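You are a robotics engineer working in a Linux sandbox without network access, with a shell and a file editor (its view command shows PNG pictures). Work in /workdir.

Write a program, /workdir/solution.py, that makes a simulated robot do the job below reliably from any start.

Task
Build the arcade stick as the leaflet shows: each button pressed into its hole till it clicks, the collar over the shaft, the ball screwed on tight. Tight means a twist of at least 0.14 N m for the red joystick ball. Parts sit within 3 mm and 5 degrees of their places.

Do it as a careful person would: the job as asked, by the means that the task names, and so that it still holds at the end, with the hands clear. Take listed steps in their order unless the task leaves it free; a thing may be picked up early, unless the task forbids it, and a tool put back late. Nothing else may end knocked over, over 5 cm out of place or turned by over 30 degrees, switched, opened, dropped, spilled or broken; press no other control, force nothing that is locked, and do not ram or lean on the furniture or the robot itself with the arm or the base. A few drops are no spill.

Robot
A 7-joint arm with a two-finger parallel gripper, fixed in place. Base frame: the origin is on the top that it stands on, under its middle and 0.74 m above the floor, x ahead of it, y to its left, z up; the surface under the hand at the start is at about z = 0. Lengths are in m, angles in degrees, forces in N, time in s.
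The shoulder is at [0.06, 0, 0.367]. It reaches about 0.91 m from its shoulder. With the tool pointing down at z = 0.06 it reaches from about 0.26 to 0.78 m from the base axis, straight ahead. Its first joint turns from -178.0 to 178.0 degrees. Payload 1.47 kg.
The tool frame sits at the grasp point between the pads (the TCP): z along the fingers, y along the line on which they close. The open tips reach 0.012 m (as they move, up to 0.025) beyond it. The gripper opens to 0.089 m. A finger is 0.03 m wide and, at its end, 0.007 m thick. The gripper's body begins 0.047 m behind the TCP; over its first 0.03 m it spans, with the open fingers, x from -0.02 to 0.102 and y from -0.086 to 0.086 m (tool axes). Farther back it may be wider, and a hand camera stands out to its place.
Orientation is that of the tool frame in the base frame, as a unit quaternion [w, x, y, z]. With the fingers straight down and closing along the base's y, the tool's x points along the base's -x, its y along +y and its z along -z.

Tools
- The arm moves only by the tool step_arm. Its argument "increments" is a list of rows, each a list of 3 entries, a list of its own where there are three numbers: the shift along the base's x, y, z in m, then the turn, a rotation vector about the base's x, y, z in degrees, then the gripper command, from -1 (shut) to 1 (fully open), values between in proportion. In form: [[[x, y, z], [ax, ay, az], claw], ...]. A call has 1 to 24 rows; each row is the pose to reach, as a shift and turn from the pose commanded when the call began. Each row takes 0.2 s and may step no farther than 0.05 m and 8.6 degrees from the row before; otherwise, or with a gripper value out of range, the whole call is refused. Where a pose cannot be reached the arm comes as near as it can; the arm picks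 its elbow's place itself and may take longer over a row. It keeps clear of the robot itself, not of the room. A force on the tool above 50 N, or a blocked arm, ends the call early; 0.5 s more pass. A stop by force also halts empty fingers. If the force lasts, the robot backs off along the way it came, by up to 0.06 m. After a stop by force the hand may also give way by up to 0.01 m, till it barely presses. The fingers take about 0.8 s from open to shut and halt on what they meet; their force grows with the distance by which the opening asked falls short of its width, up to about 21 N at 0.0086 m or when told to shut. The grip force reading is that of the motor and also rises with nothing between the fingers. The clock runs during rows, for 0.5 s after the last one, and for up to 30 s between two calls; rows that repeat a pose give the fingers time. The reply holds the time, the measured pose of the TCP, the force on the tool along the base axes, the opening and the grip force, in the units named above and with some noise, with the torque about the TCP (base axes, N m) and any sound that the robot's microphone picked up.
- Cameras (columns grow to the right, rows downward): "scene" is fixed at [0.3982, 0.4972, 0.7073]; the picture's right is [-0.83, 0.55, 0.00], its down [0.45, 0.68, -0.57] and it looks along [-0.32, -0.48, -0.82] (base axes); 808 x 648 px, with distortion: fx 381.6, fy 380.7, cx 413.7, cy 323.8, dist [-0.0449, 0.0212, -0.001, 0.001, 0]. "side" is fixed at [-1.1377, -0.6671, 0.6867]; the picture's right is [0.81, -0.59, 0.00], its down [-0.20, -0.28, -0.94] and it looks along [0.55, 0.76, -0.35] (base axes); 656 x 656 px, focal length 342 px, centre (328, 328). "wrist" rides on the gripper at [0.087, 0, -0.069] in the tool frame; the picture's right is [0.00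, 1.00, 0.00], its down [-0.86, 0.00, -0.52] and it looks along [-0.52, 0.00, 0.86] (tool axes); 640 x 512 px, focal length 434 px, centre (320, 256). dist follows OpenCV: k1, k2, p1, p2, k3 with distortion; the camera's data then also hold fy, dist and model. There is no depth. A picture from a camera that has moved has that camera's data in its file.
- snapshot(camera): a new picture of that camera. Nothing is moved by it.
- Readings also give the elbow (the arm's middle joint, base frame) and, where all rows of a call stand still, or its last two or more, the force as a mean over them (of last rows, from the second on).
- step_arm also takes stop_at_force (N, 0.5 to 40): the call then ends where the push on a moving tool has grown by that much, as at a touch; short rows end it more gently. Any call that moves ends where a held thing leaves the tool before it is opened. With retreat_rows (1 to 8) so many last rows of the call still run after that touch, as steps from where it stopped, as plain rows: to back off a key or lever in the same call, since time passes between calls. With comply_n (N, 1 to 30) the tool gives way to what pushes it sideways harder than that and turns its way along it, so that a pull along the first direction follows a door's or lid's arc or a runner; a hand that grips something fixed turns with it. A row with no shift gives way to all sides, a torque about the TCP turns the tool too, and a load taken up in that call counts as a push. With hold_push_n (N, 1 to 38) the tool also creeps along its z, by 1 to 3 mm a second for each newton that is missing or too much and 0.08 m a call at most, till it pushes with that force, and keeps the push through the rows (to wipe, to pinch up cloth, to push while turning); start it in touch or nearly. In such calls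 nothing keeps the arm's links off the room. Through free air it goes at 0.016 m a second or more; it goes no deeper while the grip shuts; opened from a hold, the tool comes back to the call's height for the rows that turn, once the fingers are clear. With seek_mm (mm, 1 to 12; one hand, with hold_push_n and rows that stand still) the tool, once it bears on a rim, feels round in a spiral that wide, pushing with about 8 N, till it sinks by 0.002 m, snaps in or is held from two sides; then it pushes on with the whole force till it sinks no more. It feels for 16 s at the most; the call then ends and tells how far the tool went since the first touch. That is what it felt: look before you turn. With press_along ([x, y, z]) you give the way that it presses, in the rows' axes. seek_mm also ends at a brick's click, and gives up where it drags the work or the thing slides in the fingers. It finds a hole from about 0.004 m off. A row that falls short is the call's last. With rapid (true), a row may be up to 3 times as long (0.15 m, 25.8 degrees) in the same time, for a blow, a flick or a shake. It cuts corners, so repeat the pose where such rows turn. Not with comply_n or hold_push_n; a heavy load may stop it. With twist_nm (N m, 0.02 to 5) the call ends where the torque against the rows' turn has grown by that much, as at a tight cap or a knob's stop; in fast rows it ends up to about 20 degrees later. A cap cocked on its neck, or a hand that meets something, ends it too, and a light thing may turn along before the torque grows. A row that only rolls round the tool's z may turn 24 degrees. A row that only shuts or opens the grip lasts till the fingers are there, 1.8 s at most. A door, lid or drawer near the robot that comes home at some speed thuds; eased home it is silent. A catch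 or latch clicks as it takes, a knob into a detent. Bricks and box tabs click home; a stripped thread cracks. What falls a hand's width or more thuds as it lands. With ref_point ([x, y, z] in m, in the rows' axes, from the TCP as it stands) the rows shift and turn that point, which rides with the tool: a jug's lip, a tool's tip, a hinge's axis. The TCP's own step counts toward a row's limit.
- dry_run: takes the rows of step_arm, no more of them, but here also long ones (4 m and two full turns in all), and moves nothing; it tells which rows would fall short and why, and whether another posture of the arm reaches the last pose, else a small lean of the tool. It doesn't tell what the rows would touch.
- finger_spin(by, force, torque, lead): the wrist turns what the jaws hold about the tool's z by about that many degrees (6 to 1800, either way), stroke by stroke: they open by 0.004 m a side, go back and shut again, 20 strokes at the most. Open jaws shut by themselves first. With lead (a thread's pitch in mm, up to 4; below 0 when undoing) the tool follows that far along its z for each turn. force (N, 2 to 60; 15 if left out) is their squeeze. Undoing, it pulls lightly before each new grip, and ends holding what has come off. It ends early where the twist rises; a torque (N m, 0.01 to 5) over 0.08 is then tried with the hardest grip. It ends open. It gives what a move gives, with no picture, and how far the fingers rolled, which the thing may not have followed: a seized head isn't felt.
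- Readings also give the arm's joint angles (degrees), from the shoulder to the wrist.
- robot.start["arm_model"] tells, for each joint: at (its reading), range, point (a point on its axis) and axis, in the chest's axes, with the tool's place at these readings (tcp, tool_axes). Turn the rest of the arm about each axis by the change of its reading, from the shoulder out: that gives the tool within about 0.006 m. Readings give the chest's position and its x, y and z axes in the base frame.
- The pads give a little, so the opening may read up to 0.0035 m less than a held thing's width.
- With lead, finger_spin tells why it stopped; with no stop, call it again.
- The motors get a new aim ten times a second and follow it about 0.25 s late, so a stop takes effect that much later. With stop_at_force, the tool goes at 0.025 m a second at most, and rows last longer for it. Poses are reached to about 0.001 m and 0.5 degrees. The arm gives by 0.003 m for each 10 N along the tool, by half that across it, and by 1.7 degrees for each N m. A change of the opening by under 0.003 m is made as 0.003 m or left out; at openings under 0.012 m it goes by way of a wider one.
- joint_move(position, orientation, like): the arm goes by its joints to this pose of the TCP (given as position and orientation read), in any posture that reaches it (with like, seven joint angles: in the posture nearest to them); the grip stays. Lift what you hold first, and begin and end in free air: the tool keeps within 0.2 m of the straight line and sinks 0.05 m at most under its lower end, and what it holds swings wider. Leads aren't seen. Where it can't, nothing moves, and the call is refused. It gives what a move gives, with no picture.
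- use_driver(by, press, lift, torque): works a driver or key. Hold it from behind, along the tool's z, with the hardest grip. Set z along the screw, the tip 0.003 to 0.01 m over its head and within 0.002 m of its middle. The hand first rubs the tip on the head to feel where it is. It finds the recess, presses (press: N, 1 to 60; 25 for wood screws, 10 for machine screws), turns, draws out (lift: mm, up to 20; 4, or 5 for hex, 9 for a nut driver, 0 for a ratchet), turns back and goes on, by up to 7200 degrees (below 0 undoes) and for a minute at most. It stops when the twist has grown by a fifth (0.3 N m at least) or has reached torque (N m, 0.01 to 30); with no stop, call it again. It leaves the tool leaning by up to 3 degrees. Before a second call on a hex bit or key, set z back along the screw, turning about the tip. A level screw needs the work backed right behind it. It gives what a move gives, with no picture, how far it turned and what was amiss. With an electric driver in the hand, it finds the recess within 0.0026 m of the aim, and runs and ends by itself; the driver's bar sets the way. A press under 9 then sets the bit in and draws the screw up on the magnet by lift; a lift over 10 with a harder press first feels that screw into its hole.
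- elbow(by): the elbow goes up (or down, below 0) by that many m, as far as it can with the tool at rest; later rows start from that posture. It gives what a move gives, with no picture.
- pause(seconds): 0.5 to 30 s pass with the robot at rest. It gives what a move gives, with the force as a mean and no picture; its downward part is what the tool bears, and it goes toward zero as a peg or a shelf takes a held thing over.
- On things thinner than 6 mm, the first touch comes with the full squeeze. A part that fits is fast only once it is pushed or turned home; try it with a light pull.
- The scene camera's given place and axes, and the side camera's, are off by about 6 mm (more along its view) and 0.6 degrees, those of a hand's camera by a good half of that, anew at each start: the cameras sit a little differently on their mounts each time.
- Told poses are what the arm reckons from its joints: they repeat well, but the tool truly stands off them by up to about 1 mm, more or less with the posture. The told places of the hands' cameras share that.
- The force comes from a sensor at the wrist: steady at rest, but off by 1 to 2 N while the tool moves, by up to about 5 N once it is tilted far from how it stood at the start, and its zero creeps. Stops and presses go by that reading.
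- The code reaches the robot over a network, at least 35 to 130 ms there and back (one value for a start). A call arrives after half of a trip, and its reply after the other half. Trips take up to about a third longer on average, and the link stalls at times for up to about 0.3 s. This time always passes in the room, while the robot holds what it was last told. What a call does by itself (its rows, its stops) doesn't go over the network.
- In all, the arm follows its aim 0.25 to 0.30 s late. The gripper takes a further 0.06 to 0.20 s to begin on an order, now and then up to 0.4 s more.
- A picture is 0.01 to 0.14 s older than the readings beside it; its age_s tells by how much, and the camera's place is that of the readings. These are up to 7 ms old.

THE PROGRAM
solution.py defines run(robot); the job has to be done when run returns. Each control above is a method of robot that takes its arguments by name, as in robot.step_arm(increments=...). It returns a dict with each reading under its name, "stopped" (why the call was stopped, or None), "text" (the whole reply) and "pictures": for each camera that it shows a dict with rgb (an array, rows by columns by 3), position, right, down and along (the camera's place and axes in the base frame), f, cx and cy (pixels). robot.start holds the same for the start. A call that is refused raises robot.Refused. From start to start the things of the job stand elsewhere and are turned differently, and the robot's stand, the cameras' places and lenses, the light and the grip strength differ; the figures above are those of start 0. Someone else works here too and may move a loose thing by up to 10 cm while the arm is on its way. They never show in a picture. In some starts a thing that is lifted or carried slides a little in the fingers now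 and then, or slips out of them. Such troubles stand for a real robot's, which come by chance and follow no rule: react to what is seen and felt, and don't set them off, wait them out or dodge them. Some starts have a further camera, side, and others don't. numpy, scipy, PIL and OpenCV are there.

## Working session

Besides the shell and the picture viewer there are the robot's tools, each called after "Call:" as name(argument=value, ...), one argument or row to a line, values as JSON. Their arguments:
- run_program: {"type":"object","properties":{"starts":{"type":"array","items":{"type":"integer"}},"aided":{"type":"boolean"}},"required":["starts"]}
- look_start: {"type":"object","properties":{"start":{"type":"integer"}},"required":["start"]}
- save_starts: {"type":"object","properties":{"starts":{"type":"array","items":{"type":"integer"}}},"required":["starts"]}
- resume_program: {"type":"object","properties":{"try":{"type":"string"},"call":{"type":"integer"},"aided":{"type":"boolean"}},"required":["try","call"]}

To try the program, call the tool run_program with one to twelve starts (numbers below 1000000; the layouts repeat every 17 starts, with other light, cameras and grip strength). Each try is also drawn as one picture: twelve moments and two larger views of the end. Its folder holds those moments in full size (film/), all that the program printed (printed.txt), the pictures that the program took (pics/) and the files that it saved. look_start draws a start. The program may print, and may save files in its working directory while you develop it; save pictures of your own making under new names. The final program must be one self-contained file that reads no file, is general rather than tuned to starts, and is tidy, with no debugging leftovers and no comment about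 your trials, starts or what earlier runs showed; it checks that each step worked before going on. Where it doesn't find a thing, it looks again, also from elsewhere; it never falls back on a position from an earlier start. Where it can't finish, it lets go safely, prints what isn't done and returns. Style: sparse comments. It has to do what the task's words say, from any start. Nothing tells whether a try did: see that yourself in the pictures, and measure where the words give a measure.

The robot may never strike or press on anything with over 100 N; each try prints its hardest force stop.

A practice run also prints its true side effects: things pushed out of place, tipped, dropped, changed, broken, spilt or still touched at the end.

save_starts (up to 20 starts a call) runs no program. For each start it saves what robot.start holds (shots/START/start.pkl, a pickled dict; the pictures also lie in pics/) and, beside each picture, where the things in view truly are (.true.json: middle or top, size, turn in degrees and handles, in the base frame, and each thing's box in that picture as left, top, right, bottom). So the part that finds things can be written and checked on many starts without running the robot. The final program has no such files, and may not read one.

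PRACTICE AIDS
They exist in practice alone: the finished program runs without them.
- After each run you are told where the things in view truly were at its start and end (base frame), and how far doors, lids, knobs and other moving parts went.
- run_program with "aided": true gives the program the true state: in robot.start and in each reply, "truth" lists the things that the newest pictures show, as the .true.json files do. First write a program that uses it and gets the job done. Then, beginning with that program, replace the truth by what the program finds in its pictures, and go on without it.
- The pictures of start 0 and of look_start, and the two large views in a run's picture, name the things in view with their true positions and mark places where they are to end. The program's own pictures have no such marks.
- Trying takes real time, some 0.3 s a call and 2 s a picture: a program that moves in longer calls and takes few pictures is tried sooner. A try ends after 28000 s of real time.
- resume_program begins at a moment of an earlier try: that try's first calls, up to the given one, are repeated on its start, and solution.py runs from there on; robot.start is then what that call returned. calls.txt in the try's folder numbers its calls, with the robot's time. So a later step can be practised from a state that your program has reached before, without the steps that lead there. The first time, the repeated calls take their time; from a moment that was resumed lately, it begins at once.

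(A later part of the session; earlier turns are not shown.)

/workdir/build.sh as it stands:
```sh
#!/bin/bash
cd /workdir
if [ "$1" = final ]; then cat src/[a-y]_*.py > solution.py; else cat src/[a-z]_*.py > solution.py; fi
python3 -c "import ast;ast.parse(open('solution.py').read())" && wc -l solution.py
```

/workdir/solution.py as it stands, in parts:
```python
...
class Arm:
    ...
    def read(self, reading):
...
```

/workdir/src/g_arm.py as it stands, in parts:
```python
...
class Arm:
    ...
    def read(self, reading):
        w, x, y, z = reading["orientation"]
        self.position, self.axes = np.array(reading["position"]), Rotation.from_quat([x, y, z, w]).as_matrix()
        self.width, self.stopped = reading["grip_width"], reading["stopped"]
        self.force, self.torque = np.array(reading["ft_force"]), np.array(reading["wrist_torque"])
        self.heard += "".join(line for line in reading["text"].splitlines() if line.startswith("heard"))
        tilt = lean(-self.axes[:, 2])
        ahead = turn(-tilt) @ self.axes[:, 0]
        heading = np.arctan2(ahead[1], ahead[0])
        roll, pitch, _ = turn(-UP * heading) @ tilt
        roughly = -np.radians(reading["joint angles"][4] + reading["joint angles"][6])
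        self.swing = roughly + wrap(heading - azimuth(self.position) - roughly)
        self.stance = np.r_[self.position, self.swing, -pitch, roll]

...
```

View /workdir/v/a131.jpg

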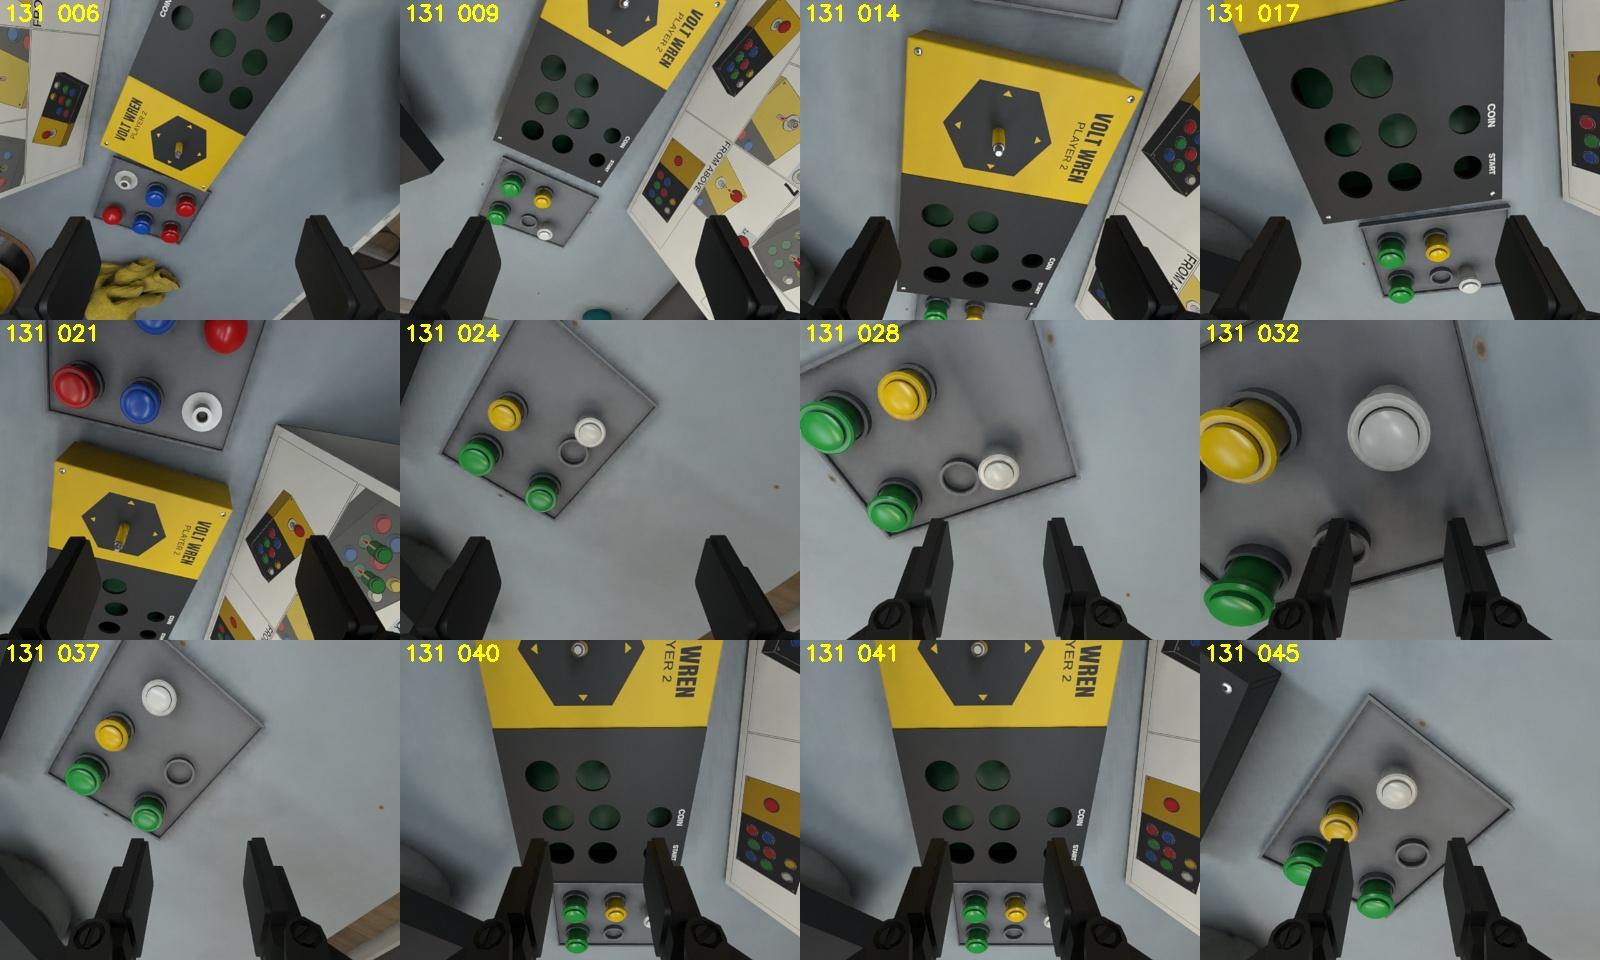

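View /workdir/v/a134.jpg

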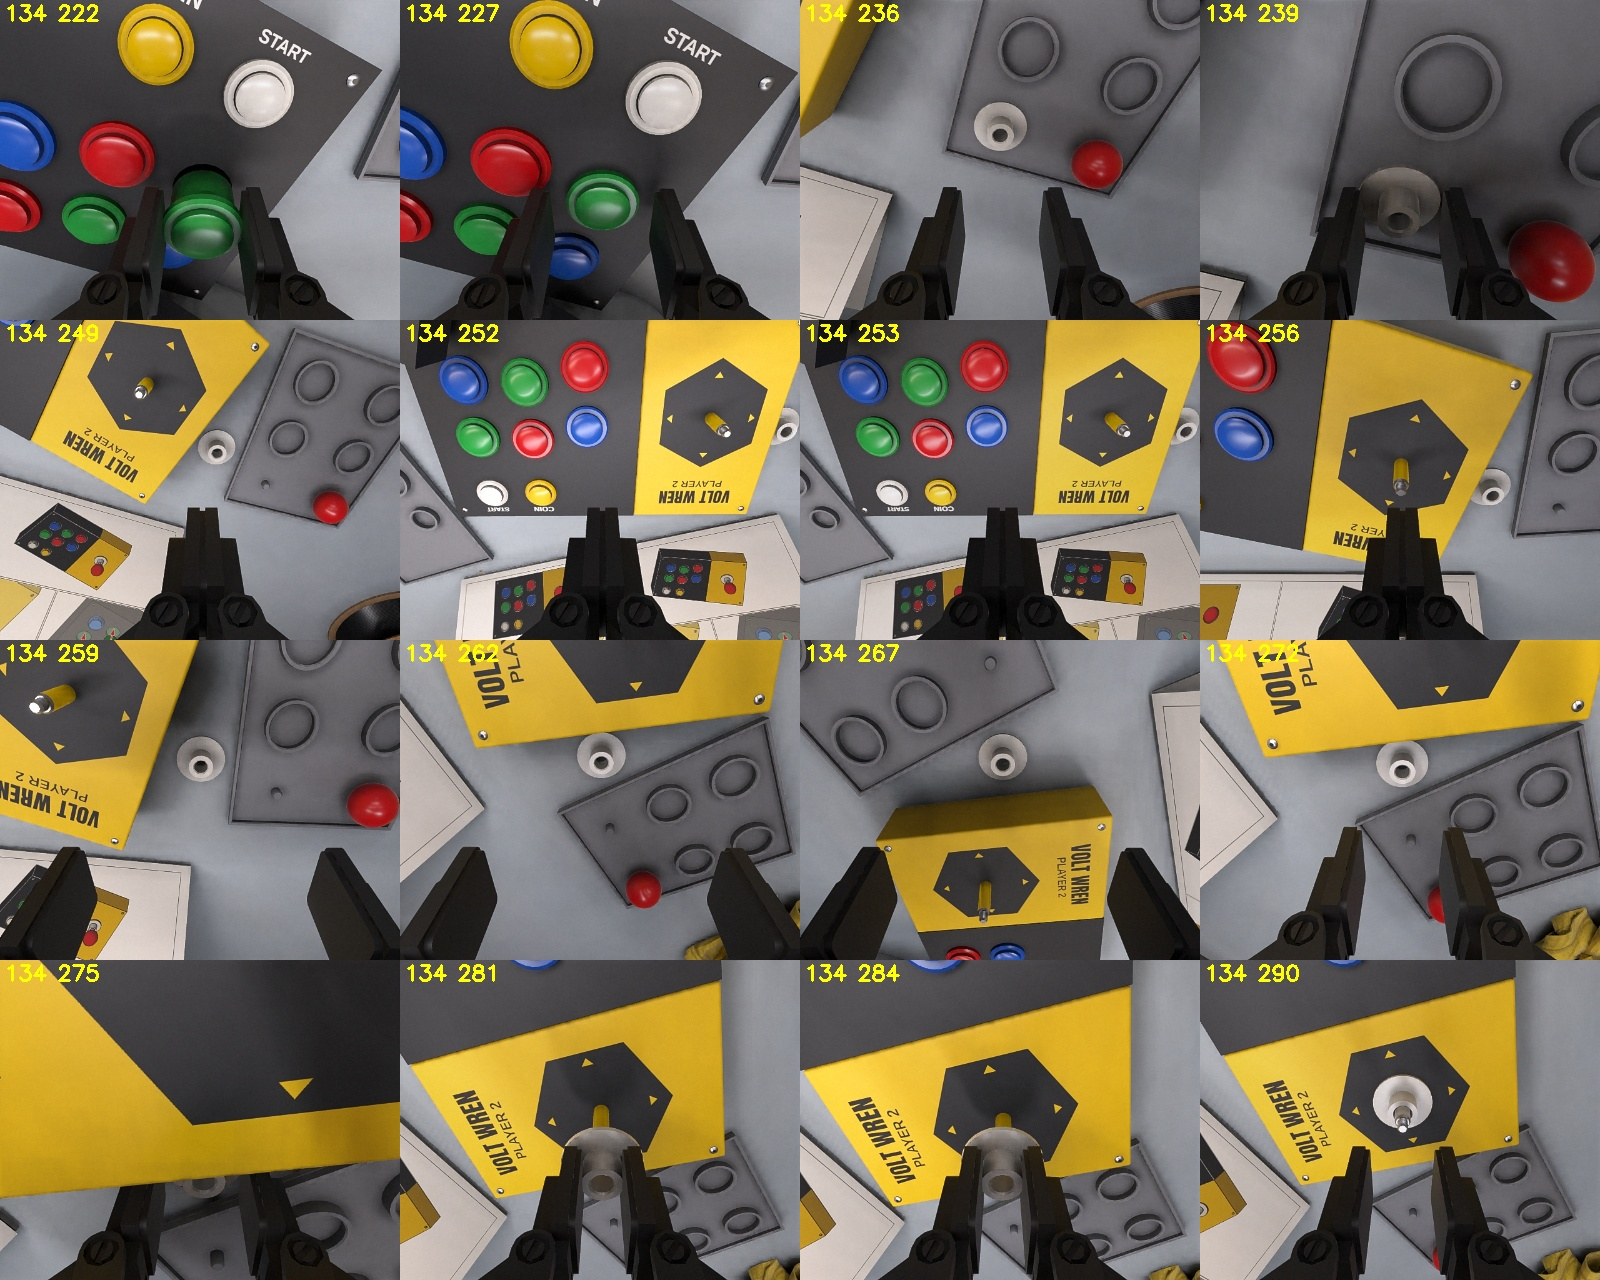

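```bash
cd /workdir && python3 - <<'E'
import ast,re,collections
src=open('solution.py').read(); t=ast.parse(src)
loads=collections.Counter()
for n in ast.walk(t):
    if isinstance(n,ast.Name) and isinstance(n.ctx,ast.Load): loads[n.id]+=1
    if isinstance(n,ast.Attribute) and isinstance(n.ctx,ast.Load): loads[n.attr]+=1
defs=set()
for n in ast.walk(t):
    if isinstance(n,(ast.FunctionDef,ast.ClassDef)): defs.add(n.name)
    if isinstance(n,ast.Name) and isinstance(n.ctx,ast.Store): defs.add(n.id)
    if isinstance(n,ast.Attribute) and isinstance(n.ctx,ast.Store): defs.add(n.attr)
    if isinstance(n,(ast.Import,ast.ImportFrom)): defs|={a.asname or a.name for a in n.names}
print("never read:",sorted(d for d in defs if not loads[d]))
for f in ast.walk(t):
    if isinstance(f,ast.FunctionDef):
        used={n.id for n in ast.walk(f) if isinstance(n,ast.Name) and isinstance(n.ctx,ast.Load)}
        st={n.id for n in ast.walk(f) if isinstance(n,ast.Name) and isinstance(n.ctx,ast.Store)}|{a.arg for a in f.args.args}
        u=st-used-{'_','self'}
        if u: print(f.name,u)
print(re.findall(r'.*(?:\bopen\(|truth|pickle|imwrite|imread|print\().*',src))
E
cmp solution.py runs/027_start134/solution.py && echo "same file as tried"
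```

```text
never read: ['_', 'run', 'torque']
['                print(f"{name}: {setback}")', '        print("not done: the whole job")', '    print("not done: " + ", ".join(name for name, _, _ in steps) if steps else "done")']
same file as tried
```

```bash
cd /workdir && grep -n "torque" src/z_*.py | head; python3 - <<'E'
p='src/g_arm.py'; s=open(p).read()
old='''        self.width, self.stopped = reading["grip_width"], reading["stopped"]
        self.force, self.torque = np.array(reading["ft_force"]), np.array(reading["wrist_torque"])
'''
new='''        self.width, self.force, self.stopped = reading["grip_width"], reading["ft_force"], reading["stopped"]
'''
assert old in s; open(p,'w').write(s.replace(old,new))
E
./build.sh final; grep -n "\.force\b" solution.py; awk 'length>120' solution.py; diff solution.py runs/027_start134/solution.py
```

```text
9:_KNOWN = ('time','position','orientation','ft_force','wrist_torque','grip_width','finger_force','joint angles','elbow','chest position','chest axes','mean force','joints allow','stops so far','stopped')
29:                _log(s.n, name[:5], len(kw.get('increments', [])), opts or '', 't=%.1f' % r['time'], np.array(r['position']) * 1000, 'F', np.array(r['ft_force']), 'Tz', r['wrist_torque'][2], 'w=%.1f' % (r['grip_width'] * 1000), 'J', [int(j) for j in r['joint angles']], (r['stopped'] or '')[:90], extra or '')
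1491 solution.py
660:        self.width, self.force, self.stopped = reading["grip_width"], reading["ft_force"], reading["stopped"]
1149:        pressing = float(np.clip(self.arm.force[2], 0, 30))
660c660,661
<         self.width, self.force, self.stopped = reading["grip_width"], reading["ft_force"], reading["stopped"]
---
>         self.width, self.stopped = reading["grip_width"], reading["stopped"]
>         self.force, self.torque = np.array(reading["ft_force"]), np.array(reading["wrist_torque"])
```

Call:
run_program(
  starts=[136,137,138,139,140,141,142,143,144,145,146,147],
)

```text
start 136: the program ran to its end; ended at 474 s after 248 calls; force stops 0; side effects: none; picture: runs/028_start136/film.png
truly, at the start (base frame, m): arcade stick case middle [0.327, -0.028, 0.041], turned -133.0 degrees; white dust collar middle [0.547, 0.088, 0.013], turned -135.0 degrees; red joystick ball middle [0.598, 0.138, 0.022], turned -135.0 degrees; large red snap-in button middle [0.52, 0.216, 0.02], turned -135.0 degrees; large blue snap-in button middle [0.508, 0.126, 0.02], turned -135.0 degrees; large green snap-in button middle [0.137, -0.165, 0.02], turned -122.0 degrees; large red snap-in button middle [0.47, 0.165, 0.02], turned -135.0 degrees; large blue snap-in button middle [0.559, 0.177, 0.02], turned -135.0 degrees; large green snap-in button middle [0.098, -0.225, 0.02], turned -122.0 degrees; small yellow snap-in button middle [0.183, -0.194, 0.02], turned -122.0 degrees; small white snap-in button middle [0.191, -0.257, 0.02], turned 84.0 degrees; stick parts tray middle [0.534, 0.152, 0.007], turned -135.0 degrees
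truly, at the end (base frame, m): arcade stick case middle [0.327, -0.028, 0.041], turned -132.0 degrees; white dust collar middle [0.376, 0.043, 0.057], turned -136.0 degrees; red joystick ball middle [0.375, 0.043, 0.092], turned -138.0 degrees; large red snap-in button middle [0.292, -0.072, 0.042], turned -171.0 degrees; large blue snap-in button middle [0.228, -0.073, 0.042], turned -164.0 degrees; large green snap-in button middle [0.259, -0.042, 0.042], turned -123.0 degrees; large red snap-in button middle [0.282, -0.003, 0.042], turned -156.0 degrees; large blue snap-in button middle [0.314, -0.033, 0.042], turned -165.0 degrees; large green snap-in button middle [0.261, -0.103, 0.042], turned -78.0 degrees; small yellow snap-in button middle [0.33, -0.107, 0.042], turned -87.0 degrees; small white snap-in button middle [0.301, -0.14, 0.042], turned 120.0 degrees; arcade stick leaflet middle [0.55, -0.174, 0.133], turned -130.0 degrees; button tray middle [0.164, -0.224, 0.006], turned -122.0 degrees; stick parts tray middle [0.534, 0.152, 0.007], turned -135.0 degrees
done

start 137: the program ran to its end; ended at 474 s after 244 calls; force stops 0; side effects: none; picture: runs/028_start137/film.png
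truly, at the start (base frame, m): arcade stick case middle [0.299, -0.219, 0.041], turned -130.0 degrees; white dust collar middle [0.465, -0.064, 0.013], turned -133.0 degrees; red joystick ball middle [0.514, -0.012, 0.022], turned -133.0 degrees; large red snap-in button middle [0.435, 0.064, 0.02], turned -133.0 degrees; large blue snap-in button middle [0.425, -0.026, 0.02], turned -133.0 degrees; large green snap-in button middle [0.089, -0.315, 0.02], turned -137.0 degrees; large red snap-in button middle [0.385, 0.012, 0.02], turned -133.0 degrees; large blue snap-in button middle [0.474, 0.026, 0.02], turned -133.0 degrees; large green snap-in button middle [0.036, -0.364, 0.02], turned -137.0 degrees; small yellow snap-in button middle [0.134, -0.399, 0.02], turned -57.0 degrees; small white snap-in button middle [0.074, -0.405, 0.02], turned -137.0 degrees; stick parts tray middle [0.45, 0.0, 0.007], turned -133.0 degrees; arcade stick leaflet middle [0.5, -0.336, 0.133], turned -135.0 degrees; yellow t-shirt middle [0.613, 0.189, 0.032], its own corners (two of the hem, then the upper outer ends) [[0.665, 0.248, 0.001], [0.62, 0.191, 0.001], [0.508, 0.224, 0.001], [0.706, 0.174, 0.001]], the middle of its top edge [0.538, 0.146, 0.005], 20% lying open; yellow filament spool middle [0.835, 0.015, 0.09], turned -150.0 degrees
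truly, at the end (base frame, m): arcade stick case middle [0.299, -0.219, 0.041], turned -130.0 degrees; white dust collar middle [0.344, -0.146, 0.057], turned -150.0 degrees; red joystick ball middle [0.345, -0.146, 0.092], turned -111.0 degrees; large red snap-in button middle [0.266, -0.264, 0.042], turned 162.0 degrees; large blue snap-in button middle [0.202, -0.268, 0.042], turned 161.0 degrees; large green snap-in button middle [0.232, -0.236, 0.042], turned -112.0 degrees; large red snap-in button middle [0.253, -0.195, 0.042], turned 174.0 degrees; large blue snap-in button middle [0.287, -0.224, 0.042], turned 179.0 degrees; large green snap-in button middle [0.236, -0.296, 0.042], turned -103.0 degrees; small yellow snap-in button middle [0.306, -0.298, 0.042], turned -37.0 degrees; small white snap-in button middle [0.277, -0.331, 0.042], turned -112.0 degrees; arcade stick leaflet middle [0.5, -0.336, 0.133], turned -135.0 degrees; button tray middle [0.1, -0.38, 0.006], turned -137.0 degrees; stick parts tray middle [0.45, 0.0, 0.007], turned -134.0 degrees
done

start 138: the program ran to its end; ended at 534 s after 256 calls; force stops 0; side effects: none; picture: runs/028_start138/film.png
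truly, at the start (base frame, m): arcade stick case middle [0.265, 0.003, 0.041], turned -103.0 degrees; white dust collar middle [0.374, 0.252, 0.013], turned -91.0 degrees; red joystick ball middle [0.375, 0.324, 0.022], turned -91.0 degrees; large red snap-in button middle [0.265, 0.326, 0.02], turned -91.0 degrees; large blue snap-in button middle [0.319, 0.253, 0.02], turned -91.0 degrees; large green snap-in button middle [0.265, -0.209, 0.02], turned -90.0 degrees; large red snap-in button middle [0.264, 0.254, 0.02], turned -91.0 degrees; large blue snap-in button middle [0.32, 0.325, 0.02], turned -91.0 degrees; large green snap-in button middle [0.265, -0.281, 0.02], turned -90.0 degrees; small yellow snap-in button middle [0.372, -0.275, 0.02], turned 2.0 degrees; small white snap-in button middle [0.32, -0.281, 0.02], turned -90.0 degrees; arcade stick leaflet middle [0.543, -0.022, 0.133], turned -87.0 degrees; button tray middle [0.32, -0.245, 0.006], turned -90.0 degrees; stick parts tray middle [0.319, 0.289, 0.007], turned -91.0 degrees
truly, at the end (base frame, m): arcade stick case middle [0.265, 0.003, 0.041], turned -103.0 degrees; white dust collar middle [0.273, 0.088, 0.057], turned -110.0 degrees; red joystick ball middle [0.273, 0.088, 0.092], turned -88.0 degrees; large red snap-in button middle [0.256, -0.053, 0.042], turned -166.0 degrees; large blue snap-in button middle [0.201, -0.085, 0.042], turned -88.0 degrees; large green snap-in button middle [0.213, -0.042, 0.042], turned -9.0 degrees; large red snap-in button middle [0.214, 0.003, 0.042], turned -26.0 degrees; large blue snap-in button middle [0.257, -0.007, 0.042], turned -148.0 degrees; large green snap-in button middle [0.244, -0.095, 0.042], turned -2.0 degrees; small yellow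 snap-in button middle [0.307, -0.065, 0.042], turned 36.0 degrees; small white snap-in button middle [0.297, -0.107, 0.042], turned -70.0 degrees; arcade stick leaflet middle [0.543, -0.022, 0.133], turned -87.0 degrees; button tray middle [0.32, -0.245, 0.006], turned -90.0 degrees; stick parts tray middle [0.319, 0.289, 0.007], turned -91.0 degrees
white button: the white part isn't where it was
done

start 139: the program ran to its end; ended at 470 s after 247 calls; force stops 0; side effects: none; picture: runs/028_start139/film.png
truly, at the start (base frame, m): arcade stick case middle [0.295, 0.209, 0.041], turned -85.0 degrees; white dust collar middle [0.375, 0.449, 0.013], turned -90.0 degrees; red joystick ball middle [0.375, 0.521, 0.022], turned -90.0 degrees; large red snap-in button middle [0.265, 0.521, 0.02], turned -90.0 degrees; large blue snap-in button middle [0.32, 0.449, 0.02], turned -90.0 degrees; large green snap-in button middle [0.271, -0.008, 0.02], turned -92.0 degrees; large red snap-in button middle [0.265, 0.449, 0.02], turned -90.0 degrees; large blue snap-in button middle [0.32, 0.521, 0.02], turned -90.0 degrees; large green snap-in button middle [0.268, -0.08, 0.02], turned -92.0 degrees; small yellow snap-in button middle [0.374, -0.1, 0.02], turned -156.0 degrees; small white snap-in button middle [0.362, -0.031, 0.02], turned 87.0 degrees; stick parts tray middle [0.32, 0.485, 0.007], turned -90.0 degrees; yellow t-shirt middle [0.299, 0.717, 0.032], its own corners (two of the hem, then the upper outer ends) [[0.295, 0.796, 0.001], [0.303, 0.724, 0.001], [0.201, 0.668, 0.001], [0.376, 0.772, 0.001]], the middle of its top edge [0.277, 0.633, 0.005], 20% lying open
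truly, at the end (base frame, m): arcade stick case middle [0.294, 0.209, 0.041], turned -85.0 degrees; white dust collar middle [0.276, 0.293, 0.057], turned -91.0 degrees; red joystick ball middle [0.275, 0.292, 0.092], turned -93.0 degrees; large red snap-in button middle [0.303, 0.153, 0.042], turned -127.0 degrees; large blue snap-in button middle [0.261, 0.106, 0.042], turned -141.0 degrees; large green snap-in button middle [0.259, 0.15, 0.042], turned -52.0 degrees; large red snap-in button middle [0.246, 0.193, 0.042], turned -114.0 degrees; large blue snap-in button middle [0.29, 0.196, 0.042], turned -118.0 degrees; large green snap-in button middle [0.305, 0.109, 0.042], turned -50.0 degrees; small yellow snap-in button middle [0.355, 0.158, 0.042], turned -109.0 degrees; small white snap-in button middle [0.359, 0.114, 0.042], turned 104.0 degrees; arcade stick leaflet middle [0.553, 0.208, 0.133], turned -91.0 degrees; button tray middle [0.324, -0.046, 0.006], turned -92.0 degrees; stick parts tray middle [0.32, 0.485, 0.007], turned -90.0 degrees
done

start 140: the program ran to its end; ended at 533 s after 267 calls; force stops 0; side effects: none; picture: runs/028_start140/film.png
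truly, at the start (base frame, m): arcade stick case middle [0.283, 0.212, 0.041], turned -105.0 degrees; white dust collar middle [0.374, 0.472, 0.013], turned -89.0 degrees; red joystick ball middle [0.373, 0.544, 0.022], turned -89.0 degrees; large red snap-in button middle [0.263, 0.543, 0.02], turned -89.0 degrees; large blue snap-in button middle [0.319, 0.472, 0.02], turned -89.0 degrees; large green snap-in button middle [0.27, -0.021, 0.02], turned -80.0 degrees; large red snap-in button middle [0.264, 0.471, 0.02], turned -89.0 degrees; large blue snap-in button middle [0.318, 0.544, 0.02], turned -89.0 degrees; large green snap-in button middle [0.282, -0.092, 0.02], turned -80.0 degrees; small yellow snap-in button middle [0.37, -0.006, 0.02], turned 61.0 degrees; small white snap-in button middle [0.336, -0.083, 0.02], turned -80.0 degrees; arcade stick leaflet middle [0.584, 0.224, 0.133], turned -88.0 degrees; button tray middle [0.33, -0.047, 0.006], turned -80.0 degrees
truly, at the end (base frame, m): arcade stick case middle [0.283, 0.212, 0.041], turned -105.0 degrees; white dust collar middle [0.292, 0.297, 0.057], turned -90.0 degrees; red joystick ball middle [0.293, 0.297, 0.092], turned -101.0 degrees; large red snap-in button middle [0.231, 0.213, 0.042], turned -152.0 degrees; large blue snap-in button middle [0.216, 0.126, 0.042], turned -111.0 degrees; large green snap-in button middle [0.259, 0.115, 0.042], turned -40.0 degrees; large red snap-in button middle [0.272, 0.157, 0.042], turned -119.0 degrees; large blue snap-in button middle [0.274, 0.202, 0.042], turned 138.0 degrees; large green snap-in button middle [0.229, 0.168, 0.042], turned -12.0 degrees; small yellow snap-in button middle [0.322, 0.143, 0.042], turned 91.0 degrees;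 small white snap-in button middle [0.311, 0.101, 0.042], turned -38.0 degrees; arcade stick leaflet middle [0.584, 0.224, 0.133], turned -88.0 degrees; button tray middle [0.33, -0.047, 0.006], turned -80.0 degrees; stick parts tray middle [0.319, 0.507, 0.007], turned -89.0 degrees
blue button: the case was out of sight
done

start 141: the program ran to its end; ended at 466 s after 250 calls; force stops 0; side effects: none; picture: runs/028_start141/film.png
truly, at the start (base frame, m): arcade stick case middle [0.258, -0.146, 0.041], turned -128.0 degrees; white dust collar middle [0.477, -0.054, 0.013], turned -135.0 degrees; red joystick ball middle [0.528, -0.003, 0.022], turned -135.0 degrees; large red snap-in button middle [0.45, 0.075, 0.02], turned -135.0 degrees; large blue snap-in button middle [0.438, -0.015, 0.02], turned -135.0 degrees; large green snap-in button middle [0.093, -0.299, 0.02], turned -140.0 degrees; large red snap-in button middle [0.399, 0.024, 0.02], turned -135.0 degrees; large blue snap-in button middle [0.489, 0.036, 0.02], turned -135.0 degrees; large green snap-in button middle [0.1, -0.432, 0.02], turned 116.0 degrees; small yellow snap-in button middle [0.128, -0.341, 0.02], turned -140.0 degrees; small white snap-in button middle [0.073, -0.387, 0.02], turned -140.0 degrees; arcade stick leaflet middle [0.404, -0.377, 0.133], turned -137.0 degrees; button tray middle [0.101, -0.364, 0.006], turned -140.0 degrees; stick parts tray middle [0.463, 0.011, 0.007], turned -135.0 degrees
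truly, at the end (base frame, m): arcade stick case middle [0.259, -0.146, 0.041], turned -128.0 degrees; white dust collar middle [0.302, -0.072, 0.057], turned -143.0 degrees; red joystick ball middle [0.302, -0.072, 0.092], turned -150.0 degrees; large red snap-in button middle [0.227, -0.192, 0.042], turned 165.0 degrees; large blue snap-in button middle [0.164, -0.198, 0.042], turned 143.0 degrees; large green snap-in button middle [0.193, -0.165, 0.042], turned -86.0 degrees; large red snap-in button middle [0.212, -0.124, 0.042], turned 171.0 degrees; large blue snap-in button middle [0.247, -0.151, 0.042], turned 175.0 degrees; large green snap-in button middle [0.198, -0.226, 0.042], turned 138.0 degrees; small yellow snap-in button middle [0.268, -0.224, 0.042], turned -105.0 degrees; small white snap-in button middle [0.241, -0.259, 0.042], turned -109.0 degrees; arcade stick leaflet middle [0.404, -0.377, 0.133], turned -137.0 degrees; stick parts tray middle [0.463, 0.011, 0.007], turned -135.0 degrees; button tray middle [0.101, -0.364, 0.006], turned -140.0 degrees
done

start 142: the program ran to its end; ended at 465 s after 241 calls; force stops 0; side effects: none; picture: runs/028_start142/film.png
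truly, at the start (base frame, m): arcade stick case middle [0.263, 0.177, 0.041], turned -83.0 degrees; white dust collar middle [0.321, 0.386, 0.013], turned -91.0 degrees; red joystick ball middle [0.322, 0.458, 0.022], turned -91.0 degrees; large red snap-in button middle [0.212, 0.46, 0.02], turned -91.0 degrees; large blue snap-in button middle [0.266, 0.387, 0.02], turned -91.0 degrees; large green snap-in button middle [0.212, -0.081, 0.02], turned -81.0 degrees; large red snap-in button middle [0.211, 0.388, 0.02], turned -91.0 degrees; large blue snap-in button middle [0.267, 0.459, 0.02], turned -91.0 degrees; large green snap-in button middle [0.223, -0.152, 0.02], turned -81.0 degrees; small yellow snap-in button middle [0.296, -0.056, 0.02], turned -80.0 degrees; small white snap-in button middle [0.315, -0.133, 0.02], turned 88.0 degrees; arcade stick leaflet middle [0.512, 0.181, 0.133], turned -92.0 degrees; stick parts tray middle [0.266, 0.423, 0.007], turned -91.0 degrees
truly, at the end (base frame, m): arcade stick case middle [0.263, 0.177, 0.041], turned -83.0 degrees; white dust collar middle [0.242, 0.261, 0.057], turned -94.0 degrees; red joystick ball middle [0.241, 0.26, 0.092], turned -60.0 degrees; large red snap-in button middle [0.274, 0.122, 0.042], turned -130.0 degrees; large blue snap-in button middle [0.233, 0.073, 0.042], turned -122.0 degrees; large green snap-in button middle [0.23, 0.117, 0.042], turned -97.0 degrees; large red snap-in button middle [0.215, 0.159, 0.042], turned -106.0 degrees; large blue snap-in button middle [0.259, 0.165, 0.042], turned -117.0 degrees; large green snap-in button middle [0.277, 0.078, 0.042], turned -24.0 degrees; small yellow snap-in button middle [0.325, 0.128, 0.042], turned -48.0 degrees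; small white snap-in button middle [0.33, 0.084, 0.042], turned 130.0 degrees; arcade stick leaflet middle [0.512, 0.181, 0.133], turned -92.0 degrees; stick parts tray middle [0.266, 0.423, 0.007], turned -91.0 degrees; button tray middle [0.272, -0.108, 0.006], turned -81.0 degrees
done

start 143: the program ran to its end; ended at 512 s after 265 calls; force stops 0; side effects: none; picture: runs/028_start143/film.png
truly, at the start (base frame, m): arcade stick case middle [0.302, 0.041, 0.041], turned -95.0 degrees; white dust collar middle [0.327, 0.301, 0.013], turned -87.0 degrees; red joystick ball middle [0.324, 0.373, 0.022], turned -87.0 degrees; large red snap-in button middle [0.214, 0.368, 0.02], turned -87.0 degrees; large blue snap-in button middle [0.272, 0.298, 0.02], turned -87.0 degrees; large green snap-in button middle [0.223, -0.183, 0.02], turned -94.0 degrees; large red snap-in button middle [0.217, 0.296, 0.02], turned -87.0 degrees; large blue snap-in button middle [0.269, 0.37, 0.02], turned -87.0 degrees; large green snap-in button middle [0.218, -0.255, 0.02], turned -94.0 degrees; small yellow snap-in button middle [0.278, -0.187, 0.02], turned -94.0 degrees; small white snap-in button middle [0.287, -0.235, 0.02], turned 71.0 degrees; stick parts tray middle [0.27, 0.334, 0.007], turned -87.0 degrees; yellow t-shirt middle [0.249, 0.567, 0.032], its own corners (two of the hem, then the upper outer ends) [[0.244, 0.646, 0.001], [0.253, 0.574, 0.001], [0.151, 0.518, 0.001], [0.326, 0.622, 0.001]], the middle of its top edge [0.227, 0.483, 0.005], 20% lying open; arcade stick leaflet middle [0.517, 0.128, 0.133], turned -91.0 degrees; yellow filament spool middle [0.53, 0.601, 0.09], turned -105.0 degrees
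truly, at the end (base frame, m): arcade stick case middle [0.302, 0.041, 0.041], turned -95.0 degrees; white dust collar middle [0.298, 0.127, 0.057], turned -127.0 degrees; red joystick ball middle [0.298, 0.126, 0.092], turned -121.0 degrees; large red snap-in button middle [0.251, 0.033, 0.042], turned 163.0 degrees; large blue snap-in button middle [0.251, -0.055, 0.042], turned -168.0 degrees; large green snap-in button middle [0.257, -0.011, 0.042], turned -24.0 degrees; large red snap-in button middle [0.301, -0.015, 0.042], turned -153.0 degrees; large blue snap-in button middle [0.295, 0.029, 0.042], turned -144.0 degrees; large green snap-in button middle [0.295, -0.059, 0.042], turned -49.0 degrees; small yellow snap-in button middle [0.353, -0.02, 0.042], turned -63.0 degrees; small white snap-in button middle [0.349, -0.064, 0.042], turned 101.0 degrees; arcade stick leaflet middle [0.517, 0.128, 0.133], turned -91.0 degrees; button tray middle [0.275, -0.222, 0.006], turned -94.0 degrees; stick parts tray middle [0.27, 0.334, 0.007], turned -87.0 degrees
collar: the collar part doesn't go in
done

start 144: the program ran to its end; ended at 499 s after 254 calls; force stops 0; side effects: none; picture: runs/028_start144/film.png
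truly, at the start (base frame, m): arcade stick case middle [0.279, 0.23, 0.041], turned -109.0 degrees; white dust collar middle [0.328, 0.468, 0.013], turned -87.0 degrees; red joystick ball middle [0.325, 0.54, 0.022], turned -87.0 degrees; large red snap-in button middle [0.215, 0.534, 0.02], turned -87.0 degrees; large blue snap-in button middle [0.274, 0.465, 0.02], turned -87.0 degrees; large green snap-in button middle [0.221, -0.001, 0.02], turned -93.0 degrees; large red snap-in button middle [0.219, 0.462, 0.02], turned -87.0 degrees; large blue snap-in button middle [0.27, 0.537, 0.02], turned -87.0 degrees; large green snap-in button middle [0.217, -0.073, 0.02], turned -93.0 degrees; small yellow snap-in button middle [0.328, -0.037, 0.02], turned 137.0 degrees; small white snap-in button middle [0.319, -0.099, 0.02], turned 96.0 degrees; stick parts tray middle [0.272, 0.501, 0.007], turned -87.0 degrees; arcade stick leaflet middle [0.536, 0.208, 0.133], turned -88.0 degrees; yellow t-shirt middle [0.249, 0.717, 0.032], its own corners (two of the hem, then the upper outer ends) [[0.244, 0.796, 0.001], [0.253, 0.724, 0.001], [0.151, 0.668, 0.001], [0.326, 0.772, 0.001]], the middle of its top edge [0.227, 0.633, 0.005], 20% lying open
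truly, at the end (base frame, m): arcade stick case middle [0.279, 0.23, 0.041], turned -109.0 degrees; white dust collar middle [0.296, 0.315, 0.057], turned -92.0 degrees; red joystick ball middle [0.295, 0.314, 0.092], turned -88.0 degrees; large red snap-in button middle [0.228, 0.235, 0.042], turned -98.0 degrees; large blue snap-in button middle [0.207, 0.149, 0.042], turned -101.0 degrees; large green snap-in button middle [0.248, 0.135, 0.042], turned -15.0 degrees; large red snap-in button middle [0.265, 0.176, 0.042], turned -111.0 degrees; large blue snap-in button middle [0.27, 0.22, 0.042], turned -111.0 degrees; large green snap-in button middle [0.223, 0.19, 0.042], turned 7.0 degrees; small yellow snap-in button middle [0.314, 0.159, 0.042], turned 177.0 degrees; small white snap-in button middle [0.299, 0.117, 0.042], turned 141.0 degrees; arcade stick leaflet middle [0.536, 0.208, 0.133], turned -88.0 degrees; stick parts tray middle [0.272, 0.501, 0.007], turned -87.0 degrees; button tray middle [0.274, -0.041, 0.006], turned -93.0 degrees
done

start 145: the program ran to its end; ended at 504 s after 252 calls; force stops 0; side effects: none; picture: runs/028_start145/film.png
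truly, at the start (base frame, m): arcade stick case middle [0.356, 0.23, 0.041], turned -91.0 degrees; white dust collar middle [0.378, 0.455, 0.013], turned -86.0 degrees; red joystick ball middle [0.374, 0.527, 0.022], turned -86.0 degrees; large red snap-in button middle [0.264, 0.52, 0.02], turned -86.0 degrees; large blue snap-in button middle [0.323, 0.452, 0.02], turned -86.0 degrees; large green snap-in button middle [0.28, 0.012, 0.02], turned -100.0 degrees; large red snap-in button middle [0.268, 0.448, 0.02], turned -86.0 degrees; large blue snap-in button middle [0.319, 0.523, 0.02], turned -86.0 degrees; large green snap-in button middle [0.268, -0.059, 0.02], turned -100.0 degrees; small yellow snap-in button middle [0.377, -0.065, 0.02], turned -31.0 degrees; small white snap-in button middle [0.322, -0.069, 0.02], turned -100.0 degrees; arcade stick leaflet middle [0.582, 0.209, 0.133], turned -88.0 degrees; stick parts tray middle [0.321, 0.488, 0.007], turned -86.0 degrees
truly, at the end (base frame, m): arcade stick case middle [0.355, 0.23, 0.041], turned -91.0 degrees; white dust collar middle [0.345, 0.315, 0.057], turned -94.0 degrees; red joystick ball middle [0.345, 0.315, 0.092], turned -98.0 degrees; large red snap-in button middle [0.358, 0.174, 0.042], turned -125.0 degrees; large blue snap-in button middle [0.311, 0.131, 0.042], turned -119.0 degrees; large green snap-in button middle [0.355, 0.13, 0.042], turned -80.0 degrees; large red snap-in button middle [0.305, 0.219, 0.042], turned -107.0 degrees; large blue snap-in button middle [0.349, 0.218, 0.042], turned -103.0 degrees; large green snap-in button middle [0.314, 0.175, 0.042], turned -49.0 degrees; small yellow snap-in button middle [0.41, 0.173, 0.042], turned 5.0 degrees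; small white snap-in button middle [0.409, 0.129, 0.042], turned -65.0 degrees; arcade stick leaflet middle [0.582, 0.209, 0.133], turned -88.0 degrees; stick parts tray middle [0.321, 0.487, 0.007], turned -86.0 degrees; button tray middle [0.328, -0.033, 0.006], turned -100.0 degrees
done

start 146: the program ran to its end; ended at 631 s after 346 calls; force stops 0; side effects: none; picture: runs/028_start146/film.png
truly, at the start (base frame, m): arcade stick case middle [0.338, -0.148, 0.041], turned -137.0 degrees; white dust collar middle [0.547, 0.02, 0.013], turned -141.0 degrees; red joystick ball middle [0.602, 0.066, 0.022], turned -141.0 degrees; large red snap-in button middle [0.532, 0.151, 0.02], turned -141.0 degrees; large blue snap-in button middle [0.512, 0.062, 0.02], turned -141.0 degrees; large green snap-in button middle [0.146, -0.229, 0.02], turned -135.0 degrees; large red snap-in button middle [0.477, 0.105, 0.02], turned -141.0 degrees; large blue snap-in button middle [0.567, 0.108, 0.02], turned -141.0 degrees; large green snap-in button middle [0.095, -0.28, 0.02], turned -135.0 degrees; small yellow snap-in button middle [0.189, -0.297, 0.02], turned -96.0 degrees; small white snap-in button middle [0.17, -0.365, 0.02], turned -58.0 degrees; arcade stick leaflet middle [0.534, -0.269, 0.133], turned -136.0 degrees; button tray middle [0.159, -0.293, 0.006], turned -135.0 degrees
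truly, at the end (base frame, m): arcade stick case middle [0.338, -0.148, 0.041], turned -137.0 degrees; white dust collar middle [0.392, -0.081, 0.057], turned -158.0 degrees; red joystick ball middle [0.392, -0.081, 0.092], turned -95.0 degrees; large red snap-in button middle [0.3, -0.189, 0.042], turned 164.0 degrees; large blue snap-in button middle [0.237, -0.186, 0.042], turned 17.0 degrees; large green snap-in button middle [0.27, -0.157, 0.042], turned -89.0 degrees; large red snap-in button middle [0.295, -0.12, 0.042], turned 176.0 degrees; large blue snap-in button middle [0.326, -0.152, 0.042], turned -173.0 degrees; large green snap-in button middle [0.267, -0.218, 0.042], turned -101.0 degrees; small yellow snap-in button middle [0.336, -0.227, 0.042], turned -67.0 degrees; small white snap-in button middle [0.304, -0.257, 0.042], turned -38.0 degrees; arcade stick leaflet middle [0.534, -0.269, 0.133], turned -136.0 degrees; button tray middle [0.159, -0.293, 0.006], turned -135.0 degrees; stick parts tray middle [0.54, 0.085, 0.007], turned -141.0 degrees
blue button: the hand didn't get there (stopped in row 10: the held thing left the tool; the commanded pose is now the measured one)
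blue button: the hand didn't get there (stopped in row 3: the held thing left the tool; the commanded pose is now the measured one)
done

start 147: the program ran to its end; ended at 494 s after 254 calls; force stops 0; side effects: none; picture: runs/028_start147/film.png
truly, at the start (base frame, m): arcade stick case middle [0.432, -0.306, 0.041], turned 168.0 degrees; white dust collar middle [0.649, -0.375, 0.013], turned 180.0 degrees; red joystick ball middle [0.721, -0.375, 0.022], turned 180.0 degrees; large red snap-in button middle [0.721, -0.265, 0.02], turned 180.0 degrees; large blue snap-in button middle [0.649, -0.32, 0.02], turned 180.0 degrees; large green snap-in button middle [0.172, -0.273, 0.02], turned 173.0 degrees; large red snap-in button middle [0.649, -0.265, 0.02], turned 180.0 degrees; large blue snap-in button middle [0.721, -0.32, 0.02], turned 180.0 degrees; large green snap-in button middle [0.1, -0.265, 0.02], turned 173.0 degrees; small yellow snap-in button middle [0.138, -0.372, 0.02], turned -138.0 degrees; small white snap-in button middle [0.129, -0.321, 0.02], turned 66.0 degrees; button tray middle [0.13, -0.324, 0.006], turned 173.0 degrees; arcade stick leaflet middle [0.462, -0.547, 0.133], turned 178.0 degrees
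truly, at the end (base frame, m): arcade stick case middle [0.432, -0.306, 0.041], turned 168.0 degrees; white dust collar middle [0.518, -0.312, 0.057], turned 176.0 degrees; red joystick ball middle [0.518, -0.312, 0.092], turned -177.0 degrees; large red snap-in button middle [0.431, -0.254, 0.042], turned 170.0 degrees; large blue snap-in button middle [0.343, -0.244, 0.042], turned 168.0 degrees; large green snap-in button middle [0.386, -0.255, 0.042], turned -157.0 degrees; large red snap-in button middle [0.376, -0.298, 0.042], turned -178.0 degrees; large blue snap-in button middle [0.422, -0.297, 0.042], turned 162.0 degrees; large green snap-in button middle [0.334, -0.287, 0.042], turned -157.0 degrees; small yellow snap-in button middle [0.366, -0.349, 0.042], turned -103.0 degrees; small white snap-in button middle [0.323, -0.34, 0.042], turned 87.0 degrees; arcade stick leaflet middle [0.462, -0.547, 0.133], turned 178.0 degrees; stick parts tray middle [0.685, -0.32, 0.007], turned 180.0 degrees; button tray middle [0.13, -0.324, 0.006], turned 173.0 degrees
done
```

```bash
cd /workdir && python3 - <<'E'
import re
s=open('verify027.py').read()
new='''D={
136:((.327,-.028,-132),(.376,.043),(.375,.043),dict(red=[(.292,-.072),(.282,-.003)],blue=[(.228,-.073),(.314,-.033)],green=[(.259,-.042),(.261,-.103)],yellow=[(.33,-.107)],white=[(.301,-.14)])),
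137:((.299,-.219,-130),(.344,-.146),(.345,-.146),dict(red=[(.266,-.264),(.253,-.195)],blue=[(.202,-.268),(.287,-.224)],green=[(.232,-.236),(.236,-.296)],yellow=[(.306,-.298)],white=[(.277,-.331)])),
138:((.265,.003,-103),(.273,.088),(.273,.088),dict(red=[(.256,-.053),(.214,.003)],blue=[(.201,-.085),(.257,-.007)],green=[(.213,-.042),(.244,-.095)],yellow=[(.307,-.065)],white=[(.297,-.107)])),
139:((.294,.209,-85),(.276,.293),(.275,.292),dict(red=[(.303,.153),(.246,.193)],blue=[(.261,.106),(.29,.196)],green=[(.259,.15),(.305,.109)],yellow=[(.355,.158)],white=[(.359,.114)])),
140:((.283,.212,-105),(.292,.297),(.293,.297),dict(red=[(.231,.213),(.272,.157)],blue=[(.216,.126),(.274,.202)],green=[(.259,.115),(.229,.168)],yellow=[(.322,.143)],white=[(.311,.101)])),
141:((.259,-.146,-128),(.302,-.072),(.302,-.072),dict(red=[(.227,-.192),(.212,-.124)],blue=[(.164,-.198),(.247,-.151)],green=[(.193,-.165),(.198,-.226)],yellow=[(.268,-.224)],white=[(.241,-.259)])),
142:((.263,.177,-83),(.242,.261),(.241,.26),dict(red=[(.274,.122),(.215,.159)],blue=[(.233,.073),(.259,.165)],green=[(.23,.117),(.277,.078)],yellow=[(.325,.128)],white=[(.33,.084)])),
143:((.302,.041,-95),(.298,.127),(.298,.126),dict(red=[(.251,.033),(.301,-.015)],blue=[(.251,-.055),(.295,.029)],green=[(.257,-.011),(.295,-.059)],yellow=[(.353,-.02)],white=[(.349,-.064)])),
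144:((.279,.23,-109),(.296,.315),(.295,.314),dict(red=[(.228,.235),(.265,.176)],blue=[(.207,.149),(.27,.22)],green=[(.248,.135),(.223,.19)],yellow=[(.314,.159)],white=[(.299,.117)])),
145:((.355,.23,-91),(.345,.315),(.345,.315),dict(red=[(.358,.174),(.305,.219)],blue=[(.311,.131),(.349,.218)],green=[(.355,.13),(.314,.175)],yellow=[(.41,.173)],white=[(.409,.129)])),
146:((.338,-.148,-137),(.392,-.081),(.392,-.081),dict(red=[(.3,-.189),(.295,-.12)],blue=[(.237,-.186),(.326,-.152)],green=[(.27,-.157),(.267,-.218)],yellow=[(.336,-.227)],white=[(.304,-.257)])),
147:((.432,-.306,168),(.518,-.312),(.518,-.312),dict(red=[(.431,-.254),(.376,-.298)],blue=[(.343,-.244),(.422,-.297)],green=[(.386,-.255),(.334,-.287)],yellow=[(.366,-.349)],white=[(.323,-.34)])),
}
for s,'''
exec(s[:s.index('D={')]+new+s[s.index('for s,')+6:])
import cv2,glob,numpy as np
def sheet(fs,out,cols=6):
    t=[]
    for f in fs:
        im=cv2.resize(cv2.imread(f),(260,208)); cv2.putText(im,f.split('/')[1][-3:]+' '+f.split('/')[-1][:3],(4,18),0,0.6,(0,255,255),2); t.append(im)
    while len(t)%cols: t.append(np.zeros_like(t[0]))
    cv2.imwrite(out,np.vstack([np.hstack(t[i:i+cols]) for i in range(0,len(t),cols)]))
g=lambda s:sorted(glob.glob(f'runs/028_start{s}/pics/*_wrist.png'))
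print([len(g(s)) for s in (138,140,143,146)])
sheet(g(138)[5:11]+g(140)[28:46]+g(143)[-18:-6],'v/b1.jpg')
sheet(g(146)[30:72],'v/b2.jpg')
E
```

```text
136 worst button 1.5 mm, collar 1.1, ball 0.2
137 worst button 1.1 mm, collar 0.5, ball 0.6
138 worst button 0.8 mm, collar 0.8, ball 0.8
139 worst button 1.1 mm, collar 1.4, ball 0.7
140 worst button 0.9 mm, collar 1.4, ball 0.5
141 worst button 1.0 mm, collar 0.4, ball 0.4
142 worst button 1.0 mm, collar 1.7, ball 0.3
143 worst button 0.6 mm, collar 0.6, ball 0.9
144 worst button 0.8 mm, collar 1.0, ball 0.4
145 worst button 0.4 mm, collar 0.6, ball 0.6
146 worst button 1.0 mm, collar 0.3, ball 0.3
147 worst button 0.8 mm, collar 0.4, ball 0.4
[63, 62, 63, 83]
```

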